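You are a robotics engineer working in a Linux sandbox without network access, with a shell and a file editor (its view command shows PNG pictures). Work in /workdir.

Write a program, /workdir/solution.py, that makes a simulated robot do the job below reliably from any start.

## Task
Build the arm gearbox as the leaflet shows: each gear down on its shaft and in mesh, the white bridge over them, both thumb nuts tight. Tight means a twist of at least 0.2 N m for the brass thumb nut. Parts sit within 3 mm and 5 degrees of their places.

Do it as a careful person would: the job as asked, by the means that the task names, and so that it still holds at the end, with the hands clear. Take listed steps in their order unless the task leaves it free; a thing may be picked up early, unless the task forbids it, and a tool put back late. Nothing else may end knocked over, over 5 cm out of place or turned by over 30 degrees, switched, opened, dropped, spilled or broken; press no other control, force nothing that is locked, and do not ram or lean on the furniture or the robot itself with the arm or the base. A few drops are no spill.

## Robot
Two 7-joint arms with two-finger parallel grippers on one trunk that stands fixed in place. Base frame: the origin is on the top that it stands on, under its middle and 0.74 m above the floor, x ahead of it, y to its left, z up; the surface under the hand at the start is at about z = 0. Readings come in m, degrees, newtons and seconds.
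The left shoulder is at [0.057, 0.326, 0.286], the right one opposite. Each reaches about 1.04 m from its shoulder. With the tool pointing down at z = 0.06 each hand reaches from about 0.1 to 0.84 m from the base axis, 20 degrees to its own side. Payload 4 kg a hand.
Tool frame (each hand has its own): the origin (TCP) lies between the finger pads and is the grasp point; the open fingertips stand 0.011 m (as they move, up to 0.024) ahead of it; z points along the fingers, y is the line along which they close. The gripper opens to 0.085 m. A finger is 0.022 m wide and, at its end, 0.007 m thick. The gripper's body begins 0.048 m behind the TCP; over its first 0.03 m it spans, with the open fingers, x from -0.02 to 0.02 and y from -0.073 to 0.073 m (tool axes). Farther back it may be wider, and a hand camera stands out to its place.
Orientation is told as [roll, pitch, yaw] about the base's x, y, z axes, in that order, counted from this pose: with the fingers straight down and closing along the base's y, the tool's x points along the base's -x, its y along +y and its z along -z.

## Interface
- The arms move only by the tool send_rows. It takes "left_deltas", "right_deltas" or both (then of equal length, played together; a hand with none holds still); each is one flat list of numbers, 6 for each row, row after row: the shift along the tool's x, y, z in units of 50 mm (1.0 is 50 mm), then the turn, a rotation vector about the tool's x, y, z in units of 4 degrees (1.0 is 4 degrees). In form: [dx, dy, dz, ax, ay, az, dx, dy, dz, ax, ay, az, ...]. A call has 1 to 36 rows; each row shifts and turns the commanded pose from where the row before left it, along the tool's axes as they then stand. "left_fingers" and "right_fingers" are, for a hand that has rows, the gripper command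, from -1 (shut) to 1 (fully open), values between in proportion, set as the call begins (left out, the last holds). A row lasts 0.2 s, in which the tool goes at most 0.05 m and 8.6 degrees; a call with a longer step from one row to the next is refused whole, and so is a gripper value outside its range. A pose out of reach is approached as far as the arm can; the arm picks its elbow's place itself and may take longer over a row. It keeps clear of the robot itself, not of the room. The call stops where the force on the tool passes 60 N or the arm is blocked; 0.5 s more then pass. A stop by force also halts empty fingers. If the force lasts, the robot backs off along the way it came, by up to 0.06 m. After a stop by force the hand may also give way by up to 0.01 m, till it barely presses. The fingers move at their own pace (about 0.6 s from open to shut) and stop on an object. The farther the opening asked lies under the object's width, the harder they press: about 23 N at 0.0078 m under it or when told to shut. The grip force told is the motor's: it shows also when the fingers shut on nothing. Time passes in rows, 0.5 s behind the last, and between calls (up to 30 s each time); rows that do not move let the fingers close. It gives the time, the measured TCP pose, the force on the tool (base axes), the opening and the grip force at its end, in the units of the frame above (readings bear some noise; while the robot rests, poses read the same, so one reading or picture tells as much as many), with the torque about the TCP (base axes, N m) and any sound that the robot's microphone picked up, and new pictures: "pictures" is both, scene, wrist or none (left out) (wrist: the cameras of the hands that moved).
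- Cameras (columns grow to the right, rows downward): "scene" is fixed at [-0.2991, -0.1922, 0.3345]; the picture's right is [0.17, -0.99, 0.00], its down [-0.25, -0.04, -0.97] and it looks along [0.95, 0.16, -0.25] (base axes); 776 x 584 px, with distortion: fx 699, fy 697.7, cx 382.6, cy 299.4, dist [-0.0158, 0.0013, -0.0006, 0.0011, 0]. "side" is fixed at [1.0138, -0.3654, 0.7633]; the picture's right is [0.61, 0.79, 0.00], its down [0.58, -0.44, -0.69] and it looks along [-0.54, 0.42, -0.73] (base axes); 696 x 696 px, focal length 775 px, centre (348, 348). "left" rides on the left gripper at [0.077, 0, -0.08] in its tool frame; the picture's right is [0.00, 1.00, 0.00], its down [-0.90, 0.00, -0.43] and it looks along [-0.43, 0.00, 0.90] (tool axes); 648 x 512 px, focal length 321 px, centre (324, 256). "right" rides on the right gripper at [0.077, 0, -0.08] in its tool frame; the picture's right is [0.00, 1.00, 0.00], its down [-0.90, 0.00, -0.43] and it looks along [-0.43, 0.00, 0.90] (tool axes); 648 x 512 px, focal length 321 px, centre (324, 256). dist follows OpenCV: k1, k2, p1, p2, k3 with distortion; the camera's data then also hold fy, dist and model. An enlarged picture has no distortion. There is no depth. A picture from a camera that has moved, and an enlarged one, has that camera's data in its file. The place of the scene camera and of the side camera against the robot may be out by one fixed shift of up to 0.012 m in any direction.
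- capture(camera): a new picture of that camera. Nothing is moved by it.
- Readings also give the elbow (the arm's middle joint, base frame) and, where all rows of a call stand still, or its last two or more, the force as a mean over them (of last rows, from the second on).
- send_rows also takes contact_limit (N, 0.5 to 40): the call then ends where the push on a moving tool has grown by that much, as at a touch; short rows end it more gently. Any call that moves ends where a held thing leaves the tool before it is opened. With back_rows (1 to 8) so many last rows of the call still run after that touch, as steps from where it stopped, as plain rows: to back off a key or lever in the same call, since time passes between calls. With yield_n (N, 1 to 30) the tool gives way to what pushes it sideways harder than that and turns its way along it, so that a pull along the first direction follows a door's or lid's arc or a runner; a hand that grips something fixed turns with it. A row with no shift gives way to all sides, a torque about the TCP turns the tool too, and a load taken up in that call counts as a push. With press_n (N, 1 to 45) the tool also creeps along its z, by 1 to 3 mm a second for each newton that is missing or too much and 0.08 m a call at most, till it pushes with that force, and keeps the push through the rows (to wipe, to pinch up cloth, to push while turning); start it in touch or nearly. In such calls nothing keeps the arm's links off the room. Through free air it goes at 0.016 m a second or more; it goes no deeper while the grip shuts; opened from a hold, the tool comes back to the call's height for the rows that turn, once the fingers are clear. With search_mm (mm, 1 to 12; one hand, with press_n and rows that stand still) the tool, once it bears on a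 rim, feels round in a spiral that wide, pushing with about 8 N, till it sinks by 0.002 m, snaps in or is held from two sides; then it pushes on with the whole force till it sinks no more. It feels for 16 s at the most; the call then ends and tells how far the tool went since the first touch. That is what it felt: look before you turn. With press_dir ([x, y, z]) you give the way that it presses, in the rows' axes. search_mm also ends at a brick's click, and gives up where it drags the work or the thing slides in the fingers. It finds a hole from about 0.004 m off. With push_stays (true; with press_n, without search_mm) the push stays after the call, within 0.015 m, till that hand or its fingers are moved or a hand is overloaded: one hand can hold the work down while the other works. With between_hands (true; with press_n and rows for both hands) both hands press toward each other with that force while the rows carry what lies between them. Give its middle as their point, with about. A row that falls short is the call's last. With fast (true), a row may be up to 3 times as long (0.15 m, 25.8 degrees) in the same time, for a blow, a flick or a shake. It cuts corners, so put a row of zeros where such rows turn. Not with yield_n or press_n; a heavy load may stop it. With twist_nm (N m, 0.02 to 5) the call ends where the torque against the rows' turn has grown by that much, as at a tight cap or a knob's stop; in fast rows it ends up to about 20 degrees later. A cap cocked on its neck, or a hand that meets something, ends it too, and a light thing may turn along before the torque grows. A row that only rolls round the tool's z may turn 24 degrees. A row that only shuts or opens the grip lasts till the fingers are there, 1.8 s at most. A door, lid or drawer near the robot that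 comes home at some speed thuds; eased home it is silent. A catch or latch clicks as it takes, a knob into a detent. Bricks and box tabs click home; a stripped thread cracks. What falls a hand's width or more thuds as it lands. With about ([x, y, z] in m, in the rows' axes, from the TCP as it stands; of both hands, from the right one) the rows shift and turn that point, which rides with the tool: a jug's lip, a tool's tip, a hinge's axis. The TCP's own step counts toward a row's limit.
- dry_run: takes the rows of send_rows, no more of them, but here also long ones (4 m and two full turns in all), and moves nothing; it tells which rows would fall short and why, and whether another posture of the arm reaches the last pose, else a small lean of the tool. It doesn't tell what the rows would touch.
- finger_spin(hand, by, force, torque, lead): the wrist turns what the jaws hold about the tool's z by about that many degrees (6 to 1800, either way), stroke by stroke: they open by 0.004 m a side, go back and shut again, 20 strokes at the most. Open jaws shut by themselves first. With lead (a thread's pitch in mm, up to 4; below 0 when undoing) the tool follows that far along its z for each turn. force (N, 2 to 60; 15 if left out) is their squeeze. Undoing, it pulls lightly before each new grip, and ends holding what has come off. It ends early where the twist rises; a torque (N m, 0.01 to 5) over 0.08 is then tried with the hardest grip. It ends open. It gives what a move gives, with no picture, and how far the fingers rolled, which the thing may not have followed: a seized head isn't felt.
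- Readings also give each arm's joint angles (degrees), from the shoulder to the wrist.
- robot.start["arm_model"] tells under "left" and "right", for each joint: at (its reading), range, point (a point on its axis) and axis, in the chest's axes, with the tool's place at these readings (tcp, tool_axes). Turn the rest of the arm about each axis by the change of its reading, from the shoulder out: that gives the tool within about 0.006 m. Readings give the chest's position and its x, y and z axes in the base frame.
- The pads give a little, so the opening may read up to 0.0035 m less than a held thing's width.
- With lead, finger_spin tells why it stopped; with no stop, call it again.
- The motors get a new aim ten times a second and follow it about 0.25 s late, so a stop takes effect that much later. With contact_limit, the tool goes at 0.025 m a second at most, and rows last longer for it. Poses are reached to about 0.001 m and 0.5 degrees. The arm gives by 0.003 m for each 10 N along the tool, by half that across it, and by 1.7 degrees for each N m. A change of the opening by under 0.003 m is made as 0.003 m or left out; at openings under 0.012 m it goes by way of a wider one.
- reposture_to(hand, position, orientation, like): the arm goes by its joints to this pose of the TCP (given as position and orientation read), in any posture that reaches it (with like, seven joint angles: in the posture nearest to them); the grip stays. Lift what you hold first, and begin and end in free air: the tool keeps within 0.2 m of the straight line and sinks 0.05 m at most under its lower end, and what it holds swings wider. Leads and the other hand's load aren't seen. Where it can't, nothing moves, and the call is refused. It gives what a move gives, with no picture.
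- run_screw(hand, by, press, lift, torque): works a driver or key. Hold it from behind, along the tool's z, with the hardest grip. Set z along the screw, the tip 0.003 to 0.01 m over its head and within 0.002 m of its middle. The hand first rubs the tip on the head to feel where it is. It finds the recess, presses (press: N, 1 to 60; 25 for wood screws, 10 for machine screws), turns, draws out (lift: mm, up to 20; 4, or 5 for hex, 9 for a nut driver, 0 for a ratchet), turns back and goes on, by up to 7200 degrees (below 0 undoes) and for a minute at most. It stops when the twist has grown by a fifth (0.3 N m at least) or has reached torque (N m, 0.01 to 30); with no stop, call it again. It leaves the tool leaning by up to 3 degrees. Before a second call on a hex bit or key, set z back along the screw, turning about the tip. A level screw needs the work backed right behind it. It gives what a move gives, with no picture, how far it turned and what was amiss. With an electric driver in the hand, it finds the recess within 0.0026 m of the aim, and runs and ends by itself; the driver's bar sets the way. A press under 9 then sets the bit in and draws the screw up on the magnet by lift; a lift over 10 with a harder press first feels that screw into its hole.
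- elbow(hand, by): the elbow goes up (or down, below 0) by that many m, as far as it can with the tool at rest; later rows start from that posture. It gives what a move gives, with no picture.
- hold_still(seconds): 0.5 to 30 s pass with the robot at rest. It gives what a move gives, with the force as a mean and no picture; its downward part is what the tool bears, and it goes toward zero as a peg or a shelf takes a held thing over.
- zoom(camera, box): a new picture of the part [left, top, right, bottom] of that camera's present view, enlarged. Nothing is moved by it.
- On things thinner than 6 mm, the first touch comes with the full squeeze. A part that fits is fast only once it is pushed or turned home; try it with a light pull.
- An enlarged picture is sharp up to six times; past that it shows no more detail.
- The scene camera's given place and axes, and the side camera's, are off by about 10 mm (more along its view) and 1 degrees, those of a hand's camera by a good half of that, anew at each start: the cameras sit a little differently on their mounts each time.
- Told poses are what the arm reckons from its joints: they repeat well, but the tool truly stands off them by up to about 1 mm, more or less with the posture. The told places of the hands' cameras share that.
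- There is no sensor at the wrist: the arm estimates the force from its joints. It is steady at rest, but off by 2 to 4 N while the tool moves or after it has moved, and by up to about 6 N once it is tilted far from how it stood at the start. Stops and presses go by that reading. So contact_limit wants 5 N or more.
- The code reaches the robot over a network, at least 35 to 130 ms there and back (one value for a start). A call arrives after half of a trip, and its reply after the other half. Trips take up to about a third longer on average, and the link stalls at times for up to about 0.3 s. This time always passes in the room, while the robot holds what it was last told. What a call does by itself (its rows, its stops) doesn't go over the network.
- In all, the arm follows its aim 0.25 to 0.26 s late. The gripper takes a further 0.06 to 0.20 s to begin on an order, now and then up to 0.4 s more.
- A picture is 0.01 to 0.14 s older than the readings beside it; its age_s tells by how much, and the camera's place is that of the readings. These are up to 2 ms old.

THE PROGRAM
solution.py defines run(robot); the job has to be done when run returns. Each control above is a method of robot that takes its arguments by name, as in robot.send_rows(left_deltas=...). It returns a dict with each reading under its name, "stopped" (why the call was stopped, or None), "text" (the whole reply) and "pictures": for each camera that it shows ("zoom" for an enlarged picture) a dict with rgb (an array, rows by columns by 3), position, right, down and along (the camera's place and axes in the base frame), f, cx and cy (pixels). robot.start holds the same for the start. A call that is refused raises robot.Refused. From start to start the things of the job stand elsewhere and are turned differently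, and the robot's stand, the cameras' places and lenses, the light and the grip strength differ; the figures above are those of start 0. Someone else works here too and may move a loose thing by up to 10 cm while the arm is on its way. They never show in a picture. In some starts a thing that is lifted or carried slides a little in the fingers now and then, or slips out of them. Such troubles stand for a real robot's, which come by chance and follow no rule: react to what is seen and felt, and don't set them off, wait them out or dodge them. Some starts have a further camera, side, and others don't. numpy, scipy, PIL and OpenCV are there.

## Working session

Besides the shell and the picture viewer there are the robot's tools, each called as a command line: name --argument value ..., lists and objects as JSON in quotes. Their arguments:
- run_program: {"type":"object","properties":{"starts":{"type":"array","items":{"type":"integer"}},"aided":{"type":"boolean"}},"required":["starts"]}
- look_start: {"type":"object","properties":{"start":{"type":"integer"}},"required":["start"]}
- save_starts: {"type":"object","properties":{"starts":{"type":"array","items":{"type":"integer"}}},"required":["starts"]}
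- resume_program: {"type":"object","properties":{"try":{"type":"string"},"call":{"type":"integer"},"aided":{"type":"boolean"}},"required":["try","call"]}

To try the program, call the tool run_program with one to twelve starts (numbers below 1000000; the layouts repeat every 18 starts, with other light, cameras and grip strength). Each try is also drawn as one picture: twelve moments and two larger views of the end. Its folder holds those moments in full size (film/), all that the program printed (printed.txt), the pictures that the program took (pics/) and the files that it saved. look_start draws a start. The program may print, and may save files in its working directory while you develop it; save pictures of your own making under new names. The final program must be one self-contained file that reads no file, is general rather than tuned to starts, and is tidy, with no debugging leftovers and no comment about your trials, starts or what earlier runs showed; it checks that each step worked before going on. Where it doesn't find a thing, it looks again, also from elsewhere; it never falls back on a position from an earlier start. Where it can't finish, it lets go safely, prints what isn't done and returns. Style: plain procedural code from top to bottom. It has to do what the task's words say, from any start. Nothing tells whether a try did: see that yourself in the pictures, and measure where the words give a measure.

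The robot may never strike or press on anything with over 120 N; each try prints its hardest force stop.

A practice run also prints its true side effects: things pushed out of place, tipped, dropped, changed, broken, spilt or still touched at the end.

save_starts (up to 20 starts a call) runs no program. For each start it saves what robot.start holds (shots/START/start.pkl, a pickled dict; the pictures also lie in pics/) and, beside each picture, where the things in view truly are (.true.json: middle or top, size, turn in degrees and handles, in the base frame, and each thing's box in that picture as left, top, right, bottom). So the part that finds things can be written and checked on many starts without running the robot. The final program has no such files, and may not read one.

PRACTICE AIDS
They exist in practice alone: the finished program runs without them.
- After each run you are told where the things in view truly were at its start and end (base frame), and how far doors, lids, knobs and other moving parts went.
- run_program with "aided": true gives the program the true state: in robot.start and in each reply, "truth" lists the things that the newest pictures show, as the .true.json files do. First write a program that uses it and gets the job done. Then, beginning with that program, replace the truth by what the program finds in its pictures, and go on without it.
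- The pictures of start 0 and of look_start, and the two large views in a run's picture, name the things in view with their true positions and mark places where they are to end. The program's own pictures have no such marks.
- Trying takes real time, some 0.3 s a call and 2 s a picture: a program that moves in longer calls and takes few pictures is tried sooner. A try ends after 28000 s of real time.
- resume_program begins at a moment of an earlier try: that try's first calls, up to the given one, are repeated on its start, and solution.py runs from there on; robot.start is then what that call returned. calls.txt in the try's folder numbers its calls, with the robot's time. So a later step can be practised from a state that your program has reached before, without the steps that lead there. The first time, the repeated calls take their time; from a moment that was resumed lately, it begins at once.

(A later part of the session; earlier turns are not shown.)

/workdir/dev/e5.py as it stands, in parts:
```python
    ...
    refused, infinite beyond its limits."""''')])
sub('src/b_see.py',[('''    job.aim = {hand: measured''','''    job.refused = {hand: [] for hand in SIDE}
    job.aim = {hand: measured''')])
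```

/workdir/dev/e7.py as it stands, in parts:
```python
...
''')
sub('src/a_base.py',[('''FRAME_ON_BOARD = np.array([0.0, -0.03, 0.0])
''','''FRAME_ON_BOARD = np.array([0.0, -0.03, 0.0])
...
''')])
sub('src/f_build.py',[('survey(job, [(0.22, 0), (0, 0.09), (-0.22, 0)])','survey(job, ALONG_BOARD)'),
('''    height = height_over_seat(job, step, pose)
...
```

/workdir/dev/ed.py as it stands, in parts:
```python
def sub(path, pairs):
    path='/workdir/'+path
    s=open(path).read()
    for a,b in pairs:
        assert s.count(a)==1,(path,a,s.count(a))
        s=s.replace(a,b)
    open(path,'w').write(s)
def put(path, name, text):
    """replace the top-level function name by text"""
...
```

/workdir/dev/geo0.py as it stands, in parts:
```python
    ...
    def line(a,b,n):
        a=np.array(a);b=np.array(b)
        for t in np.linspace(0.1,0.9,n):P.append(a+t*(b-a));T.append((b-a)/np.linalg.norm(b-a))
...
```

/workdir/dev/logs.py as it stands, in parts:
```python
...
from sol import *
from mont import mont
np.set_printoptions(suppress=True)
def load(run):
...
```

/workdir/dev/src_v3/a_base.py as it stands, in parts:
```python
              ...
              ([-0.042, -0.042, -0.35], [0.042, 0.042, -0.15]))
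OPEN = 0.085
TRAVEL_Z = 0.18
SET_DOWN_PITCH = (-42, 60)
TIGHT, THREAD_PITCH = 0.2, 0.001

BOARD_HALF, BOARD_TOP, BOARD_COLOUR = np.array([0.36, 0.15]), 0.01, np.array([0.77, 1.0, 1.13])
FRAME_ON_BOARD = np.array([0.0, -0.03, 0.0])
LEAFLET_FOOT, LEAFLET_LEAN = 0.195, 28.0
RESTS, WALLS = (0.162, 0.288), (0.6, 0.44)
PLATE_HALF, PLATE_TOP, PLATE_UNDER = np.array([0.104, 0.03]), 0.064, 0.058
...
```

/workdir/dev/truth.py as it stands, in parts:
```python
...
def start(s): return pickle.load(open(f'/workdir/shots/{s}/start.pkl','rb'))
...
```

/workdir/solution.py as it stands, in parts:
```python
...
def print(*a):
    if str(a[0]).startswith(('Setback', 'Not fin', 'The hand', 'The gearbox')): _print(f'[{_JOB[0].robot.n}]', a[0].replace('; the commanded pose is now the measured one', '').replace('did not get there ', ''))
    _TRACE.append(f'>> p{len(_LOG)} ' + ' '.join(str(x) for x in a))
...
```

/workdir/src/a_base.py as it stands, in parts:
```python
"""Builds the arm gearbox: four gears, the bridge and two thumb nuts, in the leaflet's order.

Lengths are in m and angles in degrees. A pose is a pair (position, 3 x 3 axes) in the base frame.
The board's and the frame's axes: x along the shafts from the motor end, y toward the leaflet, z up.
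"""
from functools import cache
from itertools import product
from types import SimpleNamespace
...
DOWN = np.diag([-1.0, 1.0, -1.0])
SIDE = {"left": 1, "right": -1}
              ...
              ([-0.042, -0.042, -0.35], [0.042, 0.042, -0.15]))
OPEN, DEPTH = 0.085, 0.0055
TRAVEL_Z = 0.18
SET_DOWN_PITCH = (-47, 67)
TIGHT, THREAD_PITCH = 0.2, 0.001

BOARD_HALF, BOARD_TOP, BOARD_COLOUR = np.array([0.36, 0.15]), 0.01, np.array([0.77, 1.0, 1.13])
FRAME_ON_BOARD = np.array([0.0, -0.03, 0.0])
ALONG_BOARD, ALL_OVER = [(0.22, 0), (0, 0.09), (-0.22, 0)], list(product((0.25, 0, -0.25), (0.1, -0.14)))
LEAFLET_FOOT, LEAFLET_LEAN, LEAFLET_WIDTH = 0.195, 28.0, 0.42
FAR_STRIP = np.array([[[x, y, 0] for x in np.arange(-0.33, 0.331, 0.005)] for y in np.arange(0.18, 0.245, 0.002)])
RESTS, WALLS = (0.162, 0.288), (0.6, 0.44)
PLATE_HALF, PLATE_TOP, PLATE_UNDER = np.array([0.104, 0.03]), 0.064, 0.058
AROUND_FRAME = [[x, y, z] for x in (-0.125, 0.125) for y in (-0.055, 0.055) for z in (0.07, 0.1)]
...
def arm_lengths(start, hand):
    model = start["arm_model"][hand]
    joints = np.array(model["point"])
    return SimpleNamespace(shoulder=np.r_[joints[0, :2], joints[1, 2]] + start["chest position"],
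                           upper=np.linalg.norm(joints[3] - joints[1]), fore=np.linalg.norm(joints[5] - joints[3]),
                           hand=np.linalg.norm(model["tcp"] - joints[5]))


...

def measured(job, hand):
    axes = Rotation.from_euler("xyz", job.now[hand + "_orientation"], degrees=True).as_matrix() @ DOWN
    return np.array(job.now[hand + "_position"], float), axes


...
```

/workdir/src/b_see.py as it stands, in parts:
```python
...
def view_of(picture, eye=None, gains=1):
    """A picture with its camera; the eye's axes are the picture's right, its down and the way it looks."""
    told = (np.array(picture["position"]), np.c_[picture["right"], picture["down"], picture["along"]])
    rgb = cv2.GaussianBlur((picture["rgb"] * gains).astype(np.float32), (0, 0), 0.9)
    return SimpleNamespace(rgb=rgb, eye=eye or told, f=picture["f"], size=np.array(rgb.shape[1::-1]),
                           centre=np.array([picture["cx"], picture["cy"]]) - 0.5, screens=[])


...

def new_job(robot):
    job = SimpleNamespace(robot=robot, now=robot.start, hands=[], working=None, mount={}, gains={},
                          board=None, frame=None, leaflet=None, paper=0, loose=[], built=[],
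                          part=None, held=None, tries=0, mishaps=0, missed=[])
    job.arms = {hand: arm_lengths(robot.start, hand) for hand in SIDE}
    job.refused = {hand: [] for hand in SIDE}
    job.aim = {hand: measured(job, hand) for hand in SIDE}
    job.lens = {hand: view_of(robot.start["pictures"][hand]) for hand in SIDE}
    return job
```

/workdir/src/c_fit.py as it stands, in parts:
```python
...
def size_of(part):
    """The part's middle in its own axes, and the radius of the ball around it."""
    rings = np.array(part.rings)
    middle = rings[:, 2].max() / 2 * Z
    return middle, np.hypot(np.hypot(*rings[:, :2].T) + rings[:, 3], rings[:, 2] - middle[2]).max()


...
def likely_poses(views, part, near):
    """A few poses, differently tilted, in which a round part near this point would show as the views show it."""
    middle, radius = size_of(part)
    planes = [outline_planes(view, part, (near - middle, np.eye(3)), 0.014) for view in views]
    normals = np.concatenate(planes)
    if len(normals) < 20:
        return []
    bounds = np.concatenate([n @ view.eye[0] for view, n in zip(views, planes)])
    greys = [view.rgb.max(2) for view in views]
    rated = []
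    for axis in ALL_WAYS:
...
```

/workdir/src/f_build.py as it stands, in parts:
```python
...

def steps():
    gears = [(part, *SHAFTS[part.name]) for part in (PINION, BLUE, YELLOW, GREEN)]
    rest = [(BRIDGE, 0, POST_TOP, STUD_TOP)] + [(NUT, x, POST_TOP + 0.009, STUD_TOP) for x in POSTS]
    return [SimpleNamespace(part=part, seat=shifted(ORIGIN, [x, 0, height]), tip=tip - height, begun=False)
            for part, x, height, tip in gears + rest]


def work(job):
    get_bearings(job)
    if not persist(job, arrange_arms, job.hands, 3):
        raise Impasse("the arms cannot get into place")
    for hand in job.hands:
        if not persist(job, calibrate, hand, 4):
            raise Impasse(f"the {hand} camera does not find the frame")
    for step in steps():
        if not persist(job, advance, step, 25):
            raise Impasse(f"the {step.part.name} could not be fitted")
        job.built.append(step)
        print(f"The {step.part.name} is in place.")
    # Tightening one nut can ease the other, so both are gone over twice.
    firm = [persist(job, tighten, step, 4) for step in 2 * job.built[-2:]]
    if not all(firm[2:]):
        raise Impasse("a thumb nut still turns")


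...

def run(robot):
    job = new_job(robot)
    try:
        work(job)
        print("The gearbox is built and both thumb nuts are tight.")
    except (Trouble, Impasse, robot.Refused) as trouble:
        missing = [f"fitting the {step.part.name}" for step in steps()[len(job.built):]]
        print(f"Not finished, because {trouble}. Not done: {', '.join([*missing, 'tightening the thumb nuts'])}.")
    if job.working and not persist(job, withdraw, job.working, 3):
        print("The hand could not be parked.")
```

```bash
cd /workdir/dev && python3 - <<'E'
from ed import *
put('src/b_see.py','new_job','')
s=open('/workdir/src/b_see.py').read().rstrip('\n')+'\n\n\n';open('/workdir/src/b_see.py','w').write(s)
sub('src/c_fit.py',[("middle, radius = size_of(part)","middle = size_of(part)[0]")])
sub('src/f_build.py',[("def steps():\n",'''def leaflet_steps():
    """The parts in the leaflet's order, each with its seat on the frame and the height of the tip it goes over."""
'''),("for step in steps():","for step in leaflet_steps():"),("in steps()[len","in leaflet_steps()[len"),
("def run(robot):",'''def new_job(robot):
    return SimpleNamespace(
        robot=robot,
        now=robot.start,                        # the newest readings
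        arms={hand: arm_lengths(robot.start, hand) for hand in SIDE},
        lens={hand: view_of(robot.start["pictures"][hand]) for hand in SIDE},
        aim={hand: tool_pose(robot.start, hand) for hand in SIDE},
        mount={}, gains={},                     # each camera's pose on its hand, and its white balance
        hands=[], working=None,                 # the hands that can work, and the one that is out
        board=None, frame=None, leaflet=None,
        paper=0,                                # votes for paper or table along the leaflet's foot
        loose=[], built=[],                     # the parts that lie about, and the steps that are done
        part=None, held=None, tries=0,          # the carried part, its pose in the tool, and attempts to fit it
        mishaps=0, missed=[],                   # the setbacks of the present step, and its failed grasps
        refused={hand: [] for hand in SIDE})    # postures that an arm has refused


def run(robot):''')])
put('src/a_base.py','measured','''
def tool_pose(readings, hand):
    axes = Rotation.from_euler("xyz", readings[hand + "_orientation"], degrees=True).as_matrix() @ DOWN
    return np.array(readings[hand + "_position"], float), axes


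def measured(job, hand):
    return tool_pose(job.now, hand)
''')
sub('src/a_base.py',[('''in the leaflet's order.

''','''in the leaflet's order.

The hand cameras are first calibrated on the bare frame. Each part is then found in two close views, picked up,
measured in the fingers, lowered onto its shaft by feel and looked over on its seat. A part that lies askew or has
slid is stood up and taken anew. At last the nuts are tightened and their twist is measured.

'''),
("""OPEN, DEPTH = 0.085, 0.0055
TRAVEL_Z = 0.18
SET_DOWN_PITCH = (-47, 67)
TIGHT, THREAD_PITCH = 0.2, 0.001

""","""OPEN = 0.085
DEPTH = 0.0055                  # how far the fingertips reach past a hold
TRAVEL_Z = 0.18                 # the TCP's height that clears everything on the board
SET_DOWN_PITCH = (-47, 67)      # how far the tool can pitch with its tips on the board
TIGHT = 0.2                     # N m
THREAD_PITCH = 0.001

# The board and what stands around it, in the board's axes.
"""),
("""ALONG_BOARD, ALL_OVER = [(0.22, 0), (0, 0.09), (-0.22, 0)], list(product((0.25, 0, -0.25), (0.1, -0.14)))
""","""ALONG_BOARD = [(0.22, 0), (0, 0.09), (-0.22, 0)]
ALL_OVER = list(product((0.25, 0, -0.25), (0.1, -0.14)))
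"""),
("""PLATE_HALF, PLATE_TOP, PLATE_UNDER =""","""
# The frame, in its own axes.
PLATE_HALF, PLATE_TOP, PLATE_UNDER =""")])
s=open('logs.py').read().replace("from mont import mont","from mont import mont\nsteps=leaflet_steps");open('logs.py','w').write(s)
E
grep -n 'steps()' mk_resume.py x_*.py run_*.py; sed -i 's/\bsteps()/leaflet_steps()/' mk_resume.py x_*.py; sh ../mk.sh; python3 lint.py; cd ..; cat src/*.py > solution.py; sed -n 1,80p solution.py | cut -c1-125 | head -56
```

```text
mk_resume.py:19:    job.robot, job.now, job.part, job.loose, job.built = robot, robot.start, None, [], steps()[:built]
x_bridge.py:7:    _print(persist(job, advance, steps()[4], 25), [l[3:] for l in _TRACE if l.startswith('>>') and 'frame moved' not in l])
unused run
1588 lines [] []
{'paper', 'frame', 'loose', 'mount', 'refused', 'arms', 'part', 'tries', 'hands', 'missed', 'board', 'robot', 'aim', 'built', 'mishaps', 'leaflet', 'lens', 'gains', 'held', 'now', 'working'}
"""Builds the arm gearbox: four gears, the bridge and two thumb nuts, in the leaflet's order.

The hand cameras are first calibrated on the bare frame. Each part is then found in two close views, picked up,
measured in the fingers, lowered onto its shaft by feel and looked over on its seat. A part that lies askew or has
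slid is stood up and taken anew. At last the nuts are tightened and their twist is measured.

Lengths are in m and angles in degrees. A pose is a pair (position, 3 x 3 axes) in the base frame.
The board's and the frame's axes: x along the shafts from the motor end, y toward the leaflet, z up.
"""
from functools import cache
from itertools import product
from types import SimpleNamespace

import cv2
import numpy as np
from scipy import ndimage
from scipy.optimize import least_squares
from scipy.spatial.transform import Rotation

X, Y, Z = np.eye(3)
ORIGIN = (np.zeros(3), np.eye(3))
ALL_WAYS = np.array([[np.sqrt(1 - z * z) * np.cos(2.4 * i), np.sqrt(1 - z * z) * np.sin(2.4 * i), z]
                     for i, z in enumerate(np.linspace(1, -1, 500))])
DOWN = np.diag([-1.0, 1.0, -1.0])
SIDE = {"left": 1, "right": -1}
CAMERA_MOUNT = (np.array([0.077, 0.0, -0.08]),
                Rotation.from_matrix(np.c_[[0, 1, 0], [-0.9032, 0, -0.4292], [-0.4292, 0, 0.9032]]).as_matrix())
# The gripper's body, the camera, the wrist's sensor and the wrist, as boxes in the tool's axes.
HAND_BOXES = (([-0.02, -0.073, -0.08], [0.02, 0.073, -0.048]), ([-0.055, -0.038, -0.15], [0.038, 0.038, -0.072]),
              ([0.03, -0.024, -0.115], [0.1, 0.024, -0.068]), ([0.03, -0.046, -0.165], [0.085, 0.046, -0.12]),
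              ([-0.042, -0.042, -0.35], [0.042, 0.042, -0.15]))
OPEN = 0.085
DEPTH = 0.0055                  # how far the fingertips reach past a hold
TRAVEL_Z = 0.18                 # the TCP's height that clears everything on the board
SET_DOWN_PITCH = (-47, 67)      # how far the tool can pitch with its tips on the board
TIGHT = 0.2                     # N m
THREAD_PITCH = 0.001

# The board and what stands around it, in the board's axes.
BOARD_HALF, BOARD_TOP, BOARD_COLOUR = np.array([0.36, 0.15]), 0.01, np.array([0.77, 1.0, 1.13])
FRAME_ON_BOARD = np.array([0.0, -0.03, 0.0])
ALONG_BOARD = [(0.22, 0), (0, 0.09), (-0.22, 0)]
ALL_OVER = list(product((0.25, 0, -0.25), (0.1, -0.14)))
LEAFLET_FOOT, LEAFLET_LEAN, LEAFLET_WIDTH = 0.195, 28.0, 0.42
FAR_STRIP = np.array([[[x, y, 0] for x in np.arange(-0.33, 0.331, 0.005)] for y in np.arange(0.18, 0.245, 0.002)])
RESTS, WALLS = (0.162, 0.288), (0.6, 0.44)

# The frame, in its own axes.
PLATE_HALF, PLATE_TOP, PLATE_UNDER = np.array([0.104, 0.03]), 0.064, 0.058
AROUND_FRAME = [[x, y, z] for x in (-0.125, 0.125) for y in (-0.055, 0.055) for z in (0.07, 0.1)]
POSTS, POST_TOP, STUD_TOP = (-0.0918, 0.0918), 0.103, 0.12
# For each gear: its shaft's place along the frame, and the heights of the shaft's collar and tip.
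SHAFTS = {"pinion": (-0.0516, 0.065, 0.086), "blue gear": (-0.0172, 0.065, 0.11),
          "yellow gear": (0.0172, 0.0745, 0.11), "green gear": (0.0516, 0.084, 0.11)}

# A part's origin is the middle of its underside. Rings and rims are level circles (x, y, z, radius): the rings span
```

run_program --starts '[200004,200005,200006,200007,200008,200009,200010,200011,200012,200013,200014,200015]'

```text
start 200004: the program ran to its end; ended at 1413 s after 659 calls; force stops 0; side effects: none; picture: runs/042_start200004/film.png
truly, at the start (base frame, m): motor pinion middle [0.138, -0.068, 0.014], turned -14.0 degrees; blue double gear middle [0.157, 0.164, 0.019], turned 69.0 degrees; yellow double gear middle [0.4, -0.075, 0.019], turned -32.0 degrees; output gear middle [0.351, 0.262, 0.019], turned 92.0 degrees; shaft bridge middle [0.37, -0.305, 0.025], turned -90.0 degrees; brass thumb nut middle [0.344, -0.165, 0.017], turned 3.0 degrees; brass thumb nut middle [0.46, 0.167, 0.01], turned -48.0 degrees; gearbox leaflet middle [0.606, -0.021, 0.133], turned -88.0 degrees; gearbox frame middle [0.27, -0.08, 0.065], turned -90.0 degrees; gearbox board middle [0.3, -0.08, 0.01], turned -90.0 degrees
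truly, at the end (base frame, m): motor pinion middle [0.27, -0.029, 0.074], turned 14.0 degrees; blue double gear middle [0.27, -0.063, 0.074], turned 16.0 degrees; yellow double gear middle [0.27, -0.097, 0.084], turned -61.0 degrees; output gear middle [0.27, -0.132, 0.093], turned 19.0 degrees; shaft bridge middle [0.27, -0.08, 0.107], turned -90.0 degrees; brass thumb nut middle [0.271, 0.012, 0.119], turned 125.0 degrees; brass thumb nut middle [0.27, -0.172, 0.119], turned 96.0 degrees; gearbox frame middle [0.27, -0.08, 0.065], turned -90.0 degrees; gearbox board middle [0.3, -0.08, 0.01], turned -90.0 degrees
The pinion is in place.
The blue gear is in place.
The yellow gear is in place.
The green gear is in place.
The bridge is in place.
The thumb nut is in place.
The thumb nut is in place.
The thumb nut has taken a twist of 0.38 N m.
The thumb nut has taken a twist of 0.42 N m.
The thumb nut has taken a twist of 0.42 N m.
The thumb nut has taken a twist of 0.48 N m.
The gearbox is built and both thumb nuts are tight.

start 200005: the program ran to its end; ended at 1475 s after 710 calls; force stops 0; side effects: none; picture: runs/042_start200005/film.png
truly, at the start (base frame, m): motor pinion middle [0.275, -0.328, 0.019], turned -80.0 degrees; blue double gear middle [0.185, 0.107, 0.015], turned -129.0 degrees; yellow double gear middle [0.33, -0.22, 0.019], turned -90.0 degrees; output gear middle [0.291, 0.298, 0.019], turned 160.0 degrees; shaft bridge middle [0.42, -0.255, 0.025], turned -90.0 degrees; brass thumb nut middle [0.435, 0.03, 0.017], turned 177.0 degrees; brass thumb nut middle [0.49, 0.227, 0.017], turned 167.0 degrees; gearbox leaflet middle [0.661, 0.07, 0.133], turned -91.0 degrees; gearbox frame middle [0.32, -0.03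, 0.065], turned -90.0 degrees; gearbox board middle [0.35, -0.03, 0.01], turned -90.0 degrees
truly, at the end (base frame, m): motor pinion middle [0.32, 0.022, 0.074], turned 79.0 degrees; blue double gear middle [0.32, -0.012, 0.074], turned -178.0 degrees; yellow double gear middle [0.319, -0.047, 0.084], turned 4.0 degrees; output gear middle [0.319, -0.081, 0.093], turned 81.0 degrees; shaft bridge middle [0.32, -0.029, 0.107], turned -91.0 degrees; brass thumb nut middle [0.321, 0.062, 0.119], turned -117.0 degrees; brass thumb nut middle [0.318, -0.122, 0.119], turned 176.0 degrees
The pinion is in place.
The blue gear is in place.
The yellow gear is in place.
The green gear is in place.
The bridge is in place.
The thumb nut is in place.
The thumb nut is in place.
The thumb nut has taken a twist of 0.23 N m.
The thumb nut has taken a twist of 0.32 N m.
The thumb nut has taken a twist of 0.24 N m.
The thumb nut has taken a twist of 0.28 N m.
The gearbox is built and both thumb nuts are tight.

start 200006: the program ran to its end; ended at 1466 s after 739 calls; force stops 0; side effects: none; picture: runs/042_start200006/film.png
truly, at the start (base frame, m): motor pinion middle [0.265, -0.351, 0.013], turned -146.0 degrees; blue double gear middle [0.178, -0.055, 0.014], turned -176.0 degrees; yellow double gear middle [0.425, 0.137, 0.019], turned 39.0 degrees; output gear middle [0.432, 0.35, 0.019], turned 26.0 degrees; shaft bridge middle [0.42, -0.205, 0.025], turned -90.0 degrees; brass thumb nut middle [0.435, -0.011, 0.017], turned 164.0 degrees; brass thumb nut middle [0.456, 0.273, 0.017], turned -105.0 degrees; gearbox frame middle [0.32, 0.02, 0.065], turned -90.0 degrees; gearbox board middle [0.35, 0.02, 0.01], turned -90.0 degrees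; gearbox leaflet middle [0.658, -0.011, 0.133], turned -87.0 degrees
truly, at the end (base frame, m): motor pinion middle [0.32, 0.072, 0.074], turned -102.0 degrees; blue double gear middle [0.32, 0.038, 0.074], turned 171.0 degrees; yellow double gear middle [0.32, 0.003, 0.084], turned 114.0 degrees; output gear middle [0.32, -0.031, 0.093], turned -68.0 degrees; shaft bridge middle [0.32, 0.02, 0.107], turned -90.0 degrees; brass thumb nut middle [0.32, 0.112, 0.119], turned -131.0 degrees; brass thumb nut middle [0.32, -0.072, 0.119], turned -100.0 degrees
The pinion is in place.
The blue gear is in place.
The yellow gear is in place.
The green gear is in place.
The bridge is in place.
The thumb nut is in place.
The thumb nut is in place.
The thumb nut has taken a twist of 0.27 N m.
The thumb nut has taken a twist of 0.26 N m.
The thumb nut has taken a twist of 0.30 N m.
The thumb nut has taken a twist of 0.30 N m.
The gearbox is built and both thumb nuts are tight.

start 200007: the program ran to its end; ended at 1548 s after 812 calls; force stops 0; side effects: none; picture: runs/042_start200007/film.png
truly, at the start (base frame, m): motor pinion middle [0.197, -0.186, 0.019], turned 68.0 degrees; blue double gear middle [0.177, -0.088, 0.019], turned -6.0 degrees; yellow double gear middle [0.378, -0.068, 0.019], turned -166.0 degrees; output gear middle [0.244, 0.301, 0.019], turned -9.0 degrees; shaft bridge middle [0.37, -0.255, 0.025], turned -90.0 degrees; brass thumb nut middle [0.46, 0.05, 0.011], turned 27.0 degrees; brass thumb nut middle [0.441, 0.218, 0.017], turned -55.0 degrees; gearbox leaflet middle [0.605, 0.01, 0.133], turned -87.0 degrees; gearbox frame middle [0.27, -0.03, 0.065], turned -90.0 degrees; gearbox board middle [0.3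, -0.03, 0.01], turned -90.0 degrees
truly, at the end (base frame, m): motor pinion middle [0.27, 0.022, 0.074], turned -64.0 degrees; blue double gear middle [0.27, -0.013, 0.074], turned -85.0 degrees; yellow double gear middle [0.269, -0.047, 0.084], turned 176.0 degrees; output gear middle [0.269, -0.082, 0.093], turned -95.0 degrees; shaft bridge middle [0.269, -0.031, 0.107], turned -91.0 degrees; brass thumb nut middle [0.27, 0.062, 0.119], turned -143.0 degrees; brass thumb nut middle [0.269, -0.122, 0.119], turned -35.0 degrees; blue t-shirt middle [0.316, 0.707, 0.032], its own corners (two of the hem, then the upper outer ends) [[0.295, 0.681, 0.001], [0.303, 0.744, 0.001], [0.294, 0.797, 0.001], [0.355, 0.672, 0.001]], the middle of its top edge [0.328, 0.727, 0.058], 18% lying open
The pinion is in place.
The blue gear is in place.
The yellow gear is in place.
Setback: the green gear is not where it was seen.
The green gear is in place.
The bridge is in place.
The thumb nut is in place.
The thumb nut is in place.
The thumb nut has taken a twist of 0.31 N m.
The thumb nut has taken a twist of 0.45 N m.
The thumb nut has taken a twist of 0.27 N m.
The thumb nut has taken a twist of 0.25 N m.
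The gearbox is built and both thumb nuts are tight.

start 200008: the program ran to its end; ended at 1256 s after 600 calls; force stops 0; side effects: none; picture: runs/042_start200008/film.png
truly, at the start (base frame, m): motor pinion middle [0.683, -0.125, 0.019], turned 1.0 degrees; blue double gear middle [0.402, -0.121, 0.019], turned -99.0 degrees; yellow double gear middle [0.634, 0.146, 0.019], turned 22.0 degrees; output gear middle [0.269, 0.047, 0.019], turned 167.0 degrees; shaft bridge middle [0.755, 0.07, 0.025], turned 0.0 degrees; brass thumb nut middle [0.543, 0.148, 0.017], turned 167.0 degrees; brass thumb nut middle [0.285, 0.125, 0.017], turned -163.0 degrees; gearbox frame middle [0.53, -0.03, 0.065], turned 0.0 degrees; gearbox board middle [0.53, 0.0, 0.01], turned 0.0 degrees; gearbox leaflet middle [0.551, 0.304, 0.133], turned -4.0 degrees
truly, at the end (base frame, m): motor pinion middle [0.478, -0.03, 0.074], turned 146.0 degrees; blue double gear middle [0.512, -0.03, 0.074], turned 162.0 degrees; yellow double gear middle [0.547, -0.03, 0.084], turned -10.0 degrees; output gear middle [0.581, -0.03, 0.093], turned 111.0 degrees; shaft bridge middle [0.53, -0.03, 0.107], turned 0.0 degrees; brass thumb nut middle [0.622, -0.031, 0.119], turned 152.0 degrees; brass thumb nut middle [0.438, -0.029, 0.119], turned -148.0 degrees; gearbox leaflet middle [0.551, 0.304, 0.133], turned -4.0 degrees
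The pinion is in place.
The blue gear is in place.
The yellow gear is in place.
Setback: the green gear is not where it was seen.
The green gear is in place.
The bridge is in place.
The thumb nut is in place.
The thumb nut is in place.
The thumb nut has taken a twist of 0.42 N m.
The thumb nut has taken a twist of 0.44 N m.
The thumb nut has taken a twist of 0.40 N m.
The thumb nut has taken a twist of 0.34 N m.
The gearbox is built and both thumb nuts are tight.

start 200009: the program ran to its end; ended at 1159 s after 572 calls; force stops 0; side effects: none; picture: runs/042_start200009/film.png
truly, at the start (base frame, m): motor pinion middle [0.67, -0.13, 0.019], turned 157.0 degrees; blue double gear middle [0.389, -0.155, 0.018], turned -151.0 degrees; yellow double gear middle [0.644, 0.133, 0.019], turned 30.0 degrees; output gear middle [0.196, 0.044, 0.019], turned -9.0 degrees; shaft bridge middle [0.755, 0.07, 0.025], turned 0.0 degrees; brass thumb nut middle [0.403, 0.13, 0.017], turned -117.0 degrees; brass thumb nut middle [0.299, 0.102, 0.017], turned 168.0 degrees; gearbox leaflet middle [0.46, 0.303, 0.133], turned -3.0 degrees; gearbox frame middle [0.53, -0.03, 0.065], turned 0.0 degrees; gearbox board middle [0.53, 0.0, 0.01], turned 0.0 degrees
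truly, at the end (base frame, m): motor pinion middle [0.478, -0.029, 0.074], turned -64.0 degrees; blue double gear middle [0.513, -0.03, 0.074], turned 117.0 degrees; yellow double gear middle [0.547, -0.03, 0.084], turned -6.0 degrees; output gear middle [0.582, -0.03, 0.093], turned -87.0 degrees; shaft bridge middle [0.53, -0.03, 0.107], turned 0.0 degrees; brass thumb nut middle [0.438, -0.029, 0.119], turned -94.0 degrees; brass thumb nut middle [0.622, -0.031, 0.119], turned -176.0 degrees; gearbox leaflet middle [0.46, 0.303, 0.133], turned -3.0 degrees
The pinion is in place.
The blue gear is in place.
The yellow gear is in place.
The green gear is in place.
Setback: the right hand did not get there (stopped in row 2 (right hand): the held thing left the tool; the commanded pose is now the measured one).
The bridge is in place.
The thumb nut is in place.
The thumb nut is in place.
The thumb nut has taken a twist of 0.35 N m.
The thumb nut has taken a twist of 0.36 N m.
The thumb nut has taken a twist of 0.41 N m.
The thumb nut has taken a twist of 0.40 N m.
The gearbox is built and both thumb nuts are tight.

start 200010: the program ran to its end; ended at 1271 s after 608 calls; force stops 0; side effects: none; picture: runs/042_start200010/film.png
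truly, at the start (base frame, m): motor pinion middle [0.173, -0.133, 0.01], turned -63.0 degrees; blue double gear middle [0.205, 0.056, 0.019], turned -115.0 degrees; yellow double gear middle [0.438, 0.0, 0.019], turned -4.0 degrees; output gear middle [0.34, 0.248, 0.019], turned 139.0 degrees; shaft bridge middle [0.42, -0.205, 0.025], turned -90.0 degrees; brass thumb nut middle [0.431, 0.12, 0.017], turned 46.0 degrees; brass thumb nut middle [0.481, 0.274, 0.017], turned 33.0 degrees; gearbox frame middle [0.32, 0.02, 0.065], turned -90.0 degrees; gearbox leaflet middle [0.652, 0.069, 0.133], turned -86.0 degrees; gearbox board middle [0.35, 0.02, 0.01], turned -90.0 degrees
truly, at the end (base frame, m): motor pinion middle [0.321, 0.072, 0.074], turned -107.0 degrees; blue double gear middle [0.321, 0.037, 0.074], turned 144.0 degrees; yellow double gear middle [0.32, 0.003, 0.084], turned -25.0 degrees; output gear middle [0.321, -0.032, 0.093], turned 65.0 degrees; shaft bridge middle [0.32, 0.02, 0.107], turned -90.0 degrees; brass thumb nut middle [0.321, 0.112, 0.119], turned 88.0 degrees; brass thumb nut middle [0.32, -0.072, 0.119], turned 60.0 degrees
The pinion is in place.
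The blue gear is in place.
The yellow gear is in place.
The green gear is in place.
The bridge is in place.
Setback: the thumb nut is not where it was seen.
The thumb nut is in place.
The thumb nut is in place.
The thumb nut has taken a twist of 0.39 N m.
The thumb nut has taken a twist of 0.48 N m.
The thumb nut has taken a twist of 0.51 N m.
The thumb nut has taken a twist of 0.48 N m.
The gearbox is built and both thumb nuts are tight.

start 200011: the program ran to its end; ended at 1380 s after 700 calls; force stops 0; side effects: none; picture: runs/042_start200011/film.png
truly, at the start (base frame, m): motor pinion middle [0.181, -0.053, 0.009], turned 105.0 degrees; blue double gear middle [0.173, 0.136, 0.009], turned -7.0 degrees; yellow double gear middle [0.46, 0.041, 0.019], turned -105.0 degrees; output gear middle [0.363, 0.31, 0.019], turned -83.0 degrees; shaft bridge middle [0.42, -0.255, 0.025], turned -90.0 degrees; brass thumb nut middle [0.45, 0.105, 0.017], turned 159.0 degrees; brass thumb nut middle [0.477, 0.214, 0.017], turned 116.0 degrees; gearbox frame middle [0.32, -0.03, 0.065], turned -90.0 degrees; gearbox board middle [0.35, -0.03, 0.01], turned -90.0 degrees; gearbox leaflet middle [0.664, -0.009, 0.133], turned -90.0 degrees
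truly, at the end (base frame, m): motor pinion middle [0.319, 0.021, 0.074], turned 173.0 degrees; blue double gear middle [0.32, -0.013, 0.074], turned -94.0 degrees; yellow double gear middle [0.32, -0.047, 0.084], turned -134.0 degrees; output gear middle [0.32, -0.082, 0.093], turned -175.0 degrees; shaft bridge middle [0.32, -0.03, 0.107], turned -90.0 degrees; brass thumb nut middle [0.321, -0.122, 0.119], turned 178.0 degrees; brass thumb nut middle [0.319, 0.062, 0.119], turned 135.0 degrees; blue t-shirt middle [0.366, 0.707, 0.032], its own corners (two of the hem, then the upper outer ends) [[0.345, 0.681, 0.001], [0.353, 0.744, 0.001], [0.344, 0.797, 0.001], [0.405, 0.672, 0.001]], the middle of its top edge [0.378, 0.727, 0.058], 18% lying open
Setback: the pinion is not where it was seen.
The pinion is in place.
The blue gear is in place.
The yellow gear is in place.
The green gear is in place.
The bridge is in place.
The thumb nut is in place.
The thumb nut is in place.
The thumb nut has taken a twist of 0.32 N m.
The thumb nut has taken a twist of 0.28 N m.
The thumb nut has taken a twist of 0.34 N m.
The thumb nut has taken a twist of 0.38 N m.
The gearbox is built and both thumb nuts are tight.

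start 200012: the program ran to its end; ended at 1462 s after 692 calls; force stops 0; side effects: none; picture: runs/042_start200012/film.png
truly, at the start (base frame, m): motor pinion middle [0.202, -0.128, 0.019], turned 89.0 degrees; blue double gear middle [0.218, 0.231, 0.019], turned 10.0 degrees; yellow double gear middle [0.509, -0.164, 0.016], turned -174.0 degrees; output gear middle [0.513, 0.298, 0.016], turned -4.0 degrees; shaft bridge middle [0.42, -0.205, 0.025], turned -90.0 degrees; brass thumb nut middle [0.428, 0.015, 0.017], turned 149.0 degrees; brass thumb nut middle [0.42, 0.265, 0.017], turned -90.0 degrees; gearbox frame middle [0.32, 0.02, 0.065], turned -90.0 degrees; gearbox board middle [0.35, 0.02, 0.01], turned -90.0 degrees; gearbox leaflet middle [0.665, 0.043, 0.133], turned -89.0 degrees
truly, at the end (base frame, m): motor pinion middle [0.321, 0.072, 0.074], turned 142.0 degrees; blue double gear middle [0.321, 0.038, 0.074], turned -35.0 degrees; yellow double gear middle [0.322, 0.003, 0.084], turned 142.0 degrees; output gear middle [0.322, -0.031, 0.093], turned -21.0 degrees; shaft bridge middle [0.321, 0.02, 0.107], turned -90.0 degrees; brass thumb nut middle [0.321, 0.112, 0.119], turned -152.0 degrees; brass thumb nut middle [0.322, -0.072, 0.119], turned -82.0 degrees
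The pinion is in place.
The blue gear is in place.
The yellow gear is in place.
Setback: the left hand did not get there (stopped in row 5 (left hand): the held thing left the tool; the commanded pose is now the measured one).
The green gear is in place.
The bridge is in place.
The thumb nut is in place.
The thumb nut is in place.
The thumb nut has taken a twist of 0.65 N m.
The thumb nut has taken a twist of 0.48 N m.
The thumb nut has taken a twist of 0.58 N m.
The thumb nut has taken a twist of 0.32 N m.
The gearbox is built and both thumb nuts are tight.

start 200013: the program ran to its end; ended at 1525 s after 781 calls; force stops 0; side effects: none; picture: runs/042_start200013/film.png
truly, at the start (base frame, m): motor pinion middle [0.224, -0.12, 0.019], turned 118.0 degrees; blue double gear middle [0.196, 0.1, 0.018], turned -60.0 degrees; yellow double gear middle [0.472, -0.092, 0.019], turned 80.0 degrees; output gear middle [0.319, 0.285, 0.019], turned 35.0 degrees; shaft bridge middle [0.42, -0.255, 0.025], turned -90.0 degrees; brass thumb nut middle [0.398, 0.115, 0.017], turned -49.0 degrees; brass thumb nut middle [0.496, 0.207, 0.017], turned -159.0 degrees; gearbox frame middle [0.32, -0.03, 0.065], turned -90.0 degrees; gearbox leaflet middle [0.662, -0.028, 0.133], turned -90.0 degrees; gearbox board middle [0.35, -0.03, 0.01], turned -90.0 degrees
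truly, at the end (base frame, m): motor pinion middle [0.32, 0.023, 0.074], turned 160.0 degrees; blue double gear middle [0.32, -0.012, 0.074], turned -72.0 degrees; yellow double gear middle [0.32, -0.046, 0.084], turned 157.0 degrees; output gear middle [0.32, -0.081, 0.093], turned -44.0 degrees; shaft bridge middle [0.32, -0.029, 0.107], turned -90.0 degrees; brass thumb nut middle [0.32, 0.063, 0.119], turned 3.0 degrees; brass thumb nut middle [0.32, -0.121, 0.119], turned -137.0 degrees
The pinion is in place.
The blue gear is in place.
The yellow gear is in place.
The green gear is in place.
The bridge is in place.
The thumb nut is in place.
The thumb nut is in place.
The thumb nut has taken a twist of 0.22 N m.
The thumb nut has taken a twist of 0.30 N m.
The thumb nut has taken a twist of 0.26 N m.
The thumb nut has taken a twist of 0.30 N m.
The thumb nut has taken a twist of 0.24 N m.
The gearbox is built and both thumb nuts are tight.

start 200014: the program ran to its end; ended at 1343 s after 659 calls; force stops 0; side effects: none; picture: runs/042_start200014/film.png
truly, at the start (base frame, m): motor pinion middle [0.154, -0.15, 0.019], turned 173.0 degrees; blue double gear middle [0.189, 0.207, 0.019], turned 167.0 degrees; yellow double gear middle [0.373, 0.028, 0.019], turned 130.0 degrees; output gear middle [0.323, 0.329, 0.019], turned 67.0 degrees; shaft bridge middle [0.37, -0.255, 0.025], turned -90.0 degrees; brass thumb nut middle [0.458, -0.004, 0.012], turned 23.0 degrees; brass thumb nut middle [0.37, 0.215, 0.017], turned -90.0 degrees; gearbox leaflet middle [0.603, -0.006, 0.133], turned -91.0 degrees; gearbox frame middle [0.27, -0.03, 0.065], turned -90.0 degrees; gearbox board middle [0.3, -0.03, 0.01], turned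 -90.0 degrees
truly, at the end (base frame, m): motor pinion middle [0.269, 0.023, 0.074], turned -172.0 degrees; blue double gear middle [0.269, -0.011, 0.074], turned 170.0 degrees; yellow double gear middle [0.269, -0.045, 0.084], turned 177.0 degrees; output gear middle [0.269, -0.08, 0.093], turned -21.0 degrees; shaft bridge middle [0.268, -0.028, 0.107], turned -90.0 degrees; brass thumb nut middle [0.269, -0.12, 0.119], turned -88.0 degrees; brass thumb nut middle [0.269, 0.064, 0.119], turned -77.0 degrees; blue t-shirt middle [0.316, 0.707, 0.032], its own corners (two of the hem, then the upper outer ends) [[0.295, 0.681, 0.001], [0.303, 0.744, 0.001], [0.294, 0.797, 0.001], [0.355, 0.672, 0.001]], the middle of its top edge [0.328, 0.727, 0.058], 18% lying open
The pinion is in place.
The blue gear is in place.
The yellow gear is in place.
The green gear is in place.
The bridge is in place.
The thumb nut is in place.
The thumb nut is in place.
The thumb nut has taken a twist of 0.05 N m.
The thumb nut has taken a twist of 0.46 N m.
The thumb nut has taken a twist of 0.37 N m.
The thumb nut has taken a twist of 0.47 N m.
The thumb nut has taken a twist of 0.39 N m.
The gearbox is built and both thumb nuts are tight.

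start 200015: the program ran to its end; ended at 1325 s after 612 calls; force stops 0; side effects: none; picture: runs/042_start200015/film.png
truly, at the start (base frame, m): motor pinion middle [0.279, -0.222, 0.019], turned 48.0 degrees; blue double gear middle [0.184, -0.101, 0.015], turned -73.0 degrees; yellow double gear middle [0.507, -0.078, 0.017], turned -98.0 degrees; output gear middle [0.376, 0.212, 0.019], turned 149.0 degrees; shaft bridge middle [0.42, -0.255, 0.025], turned -90.0 degrees; brass thumb nut middle [0.473, 0.048, 0.017], turned -151.0 degrees; brass thumb nut middle [0.466, 0.219, 0.017], turned 4.0 degrees; gearbox frame middle [0.32, -0.03, 0.065], turned -90.0 degrees; gearbox board middle [0.35, -0.03, 0.01], turned -90.0 degrees; gearbox leaflet middle [0.656, -0.067, 0.133], turned -89.0 degrees
truly, at the end (base frame, m): motor pinion middle [0.321, 0.021, 0.074], turned -95.0 degrees; blue double gear middle [0.32, -0.013, 0.074], turned -102.0 degrees; yellow double gear middle [0.32, -0.047, 0.084], turned -132.0 degrees; output gear middle [0.32, -0.082, 0.093], turned 64.0 degrees; shaft bridge middle [0.321, -0.03, 0.107], turned -91.0 degrees; brass thumb nut middle [0.321, 0.061, 0.119], turned -94.0 degrees; brass thumb nut middle [0.319, -0.123, 0.119], turned 5.0 degrees
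The pinion is in place.
The blue gear is in place.
The yellow gear is in place.
The green gear is in place.
The bridge is in place.
The thumb nut is in place.
The thumb nut is in place.
The thumb nut has taken a twist of 0.38 N m.
The thumb nut has taken a twist of 0.45 N m.
The thumb nut has taken a twist of 0.44 N m.
The thumb nut has taken a twist of 0.47 N m.
The gearbox is built and both thumb nuts are tight.
```

```bash
cd /workdir && cp solution.py dev/final_v1.py && cat > dev/t_cam.py <<'E'
import re,sys,numpy as np,cv2
im=np.full((300*2,600*2,3),255,np.uint8)
for k,run in enumerate(sys.argv[1:]):
    L=[l for l in open(f'/workdir/runs/{run}/trace.txt') if l.startswith('#')]
    P=[]
    for l in L:
        m=re.search(r"(\w+) \w+ (\{.*?\}) at (\[.*?\]) (\[.*?\]) F(\[.*?\]) T(\[.*?\]) gap (\S+) (\S+)",l);P.append((m[1],*[eval(m[i]) for i in range(2,9)]))
    D=[(b[2][1]>-.03,b[3][2],b[5][2]-c[5][2],b[6],b[7]) for a,b,c in zip(P,P[1:],P[2:]) if -1.0 in a[1].values() and not b[1] and len(c[1])==1 and abs(b[2][2]-.14)<.003 and c[6]>.03]
    D=np.array(D)
    for j in (0,1):
        d=D[D[:,0]==j];ph=(-d[:,1])%30
        for t in (0,.1,.2,.3,.4): cv2.line(im,(600*j,300*k+270-int(t*600)),(600*j+590,300*k+270-int(t*600)),(0,0,255) if t==.2 else (200,200,200))
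        for i,(p,t) in enumerate(zip(ph,d[:,2])): cv2.circle(im,(600*j+int(p*19),300*k+270-int(t*600)),4,(255,0,0) if i<16 else (0,140,0),-1)
        print(run,j,len(d),d[:,2].mean().round(3),np.percentile(d[:,2],[75,90]).round(3),d[:,4].mean().round(1))
cv2.imwrite('/workdir/pics/m.png',im)
E
python3 dev/t_cam.py 039_start1025 039_start1020
```

```text
039_start1025 0 32 0.138 [0.21  0.238] 23.8
039_start1025 1 32 0.133 [0.195 0.249] 23.8
039_start1020 0 21 0.16 [0.25 0.31] 25.8
039_start1020 1 32 0.145 [0.222 0.278] 25.8
```

View /workdir/pics/m.png

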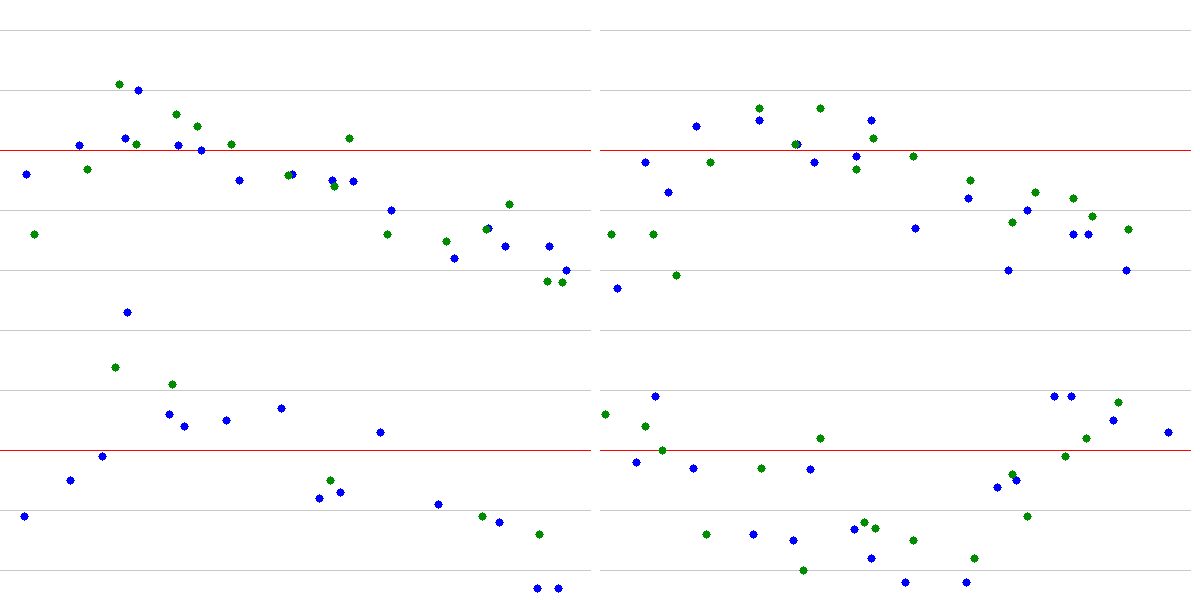

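```bash
cd /workdir && cmp solution.py dev/final_v1.py && echo same && wc -l solution.py && python -m py_compile solution.py && grep -n "open(\|truth\|imwrite\|\.save(" solution.py | head
```

```text
same
1587 solution.py
```

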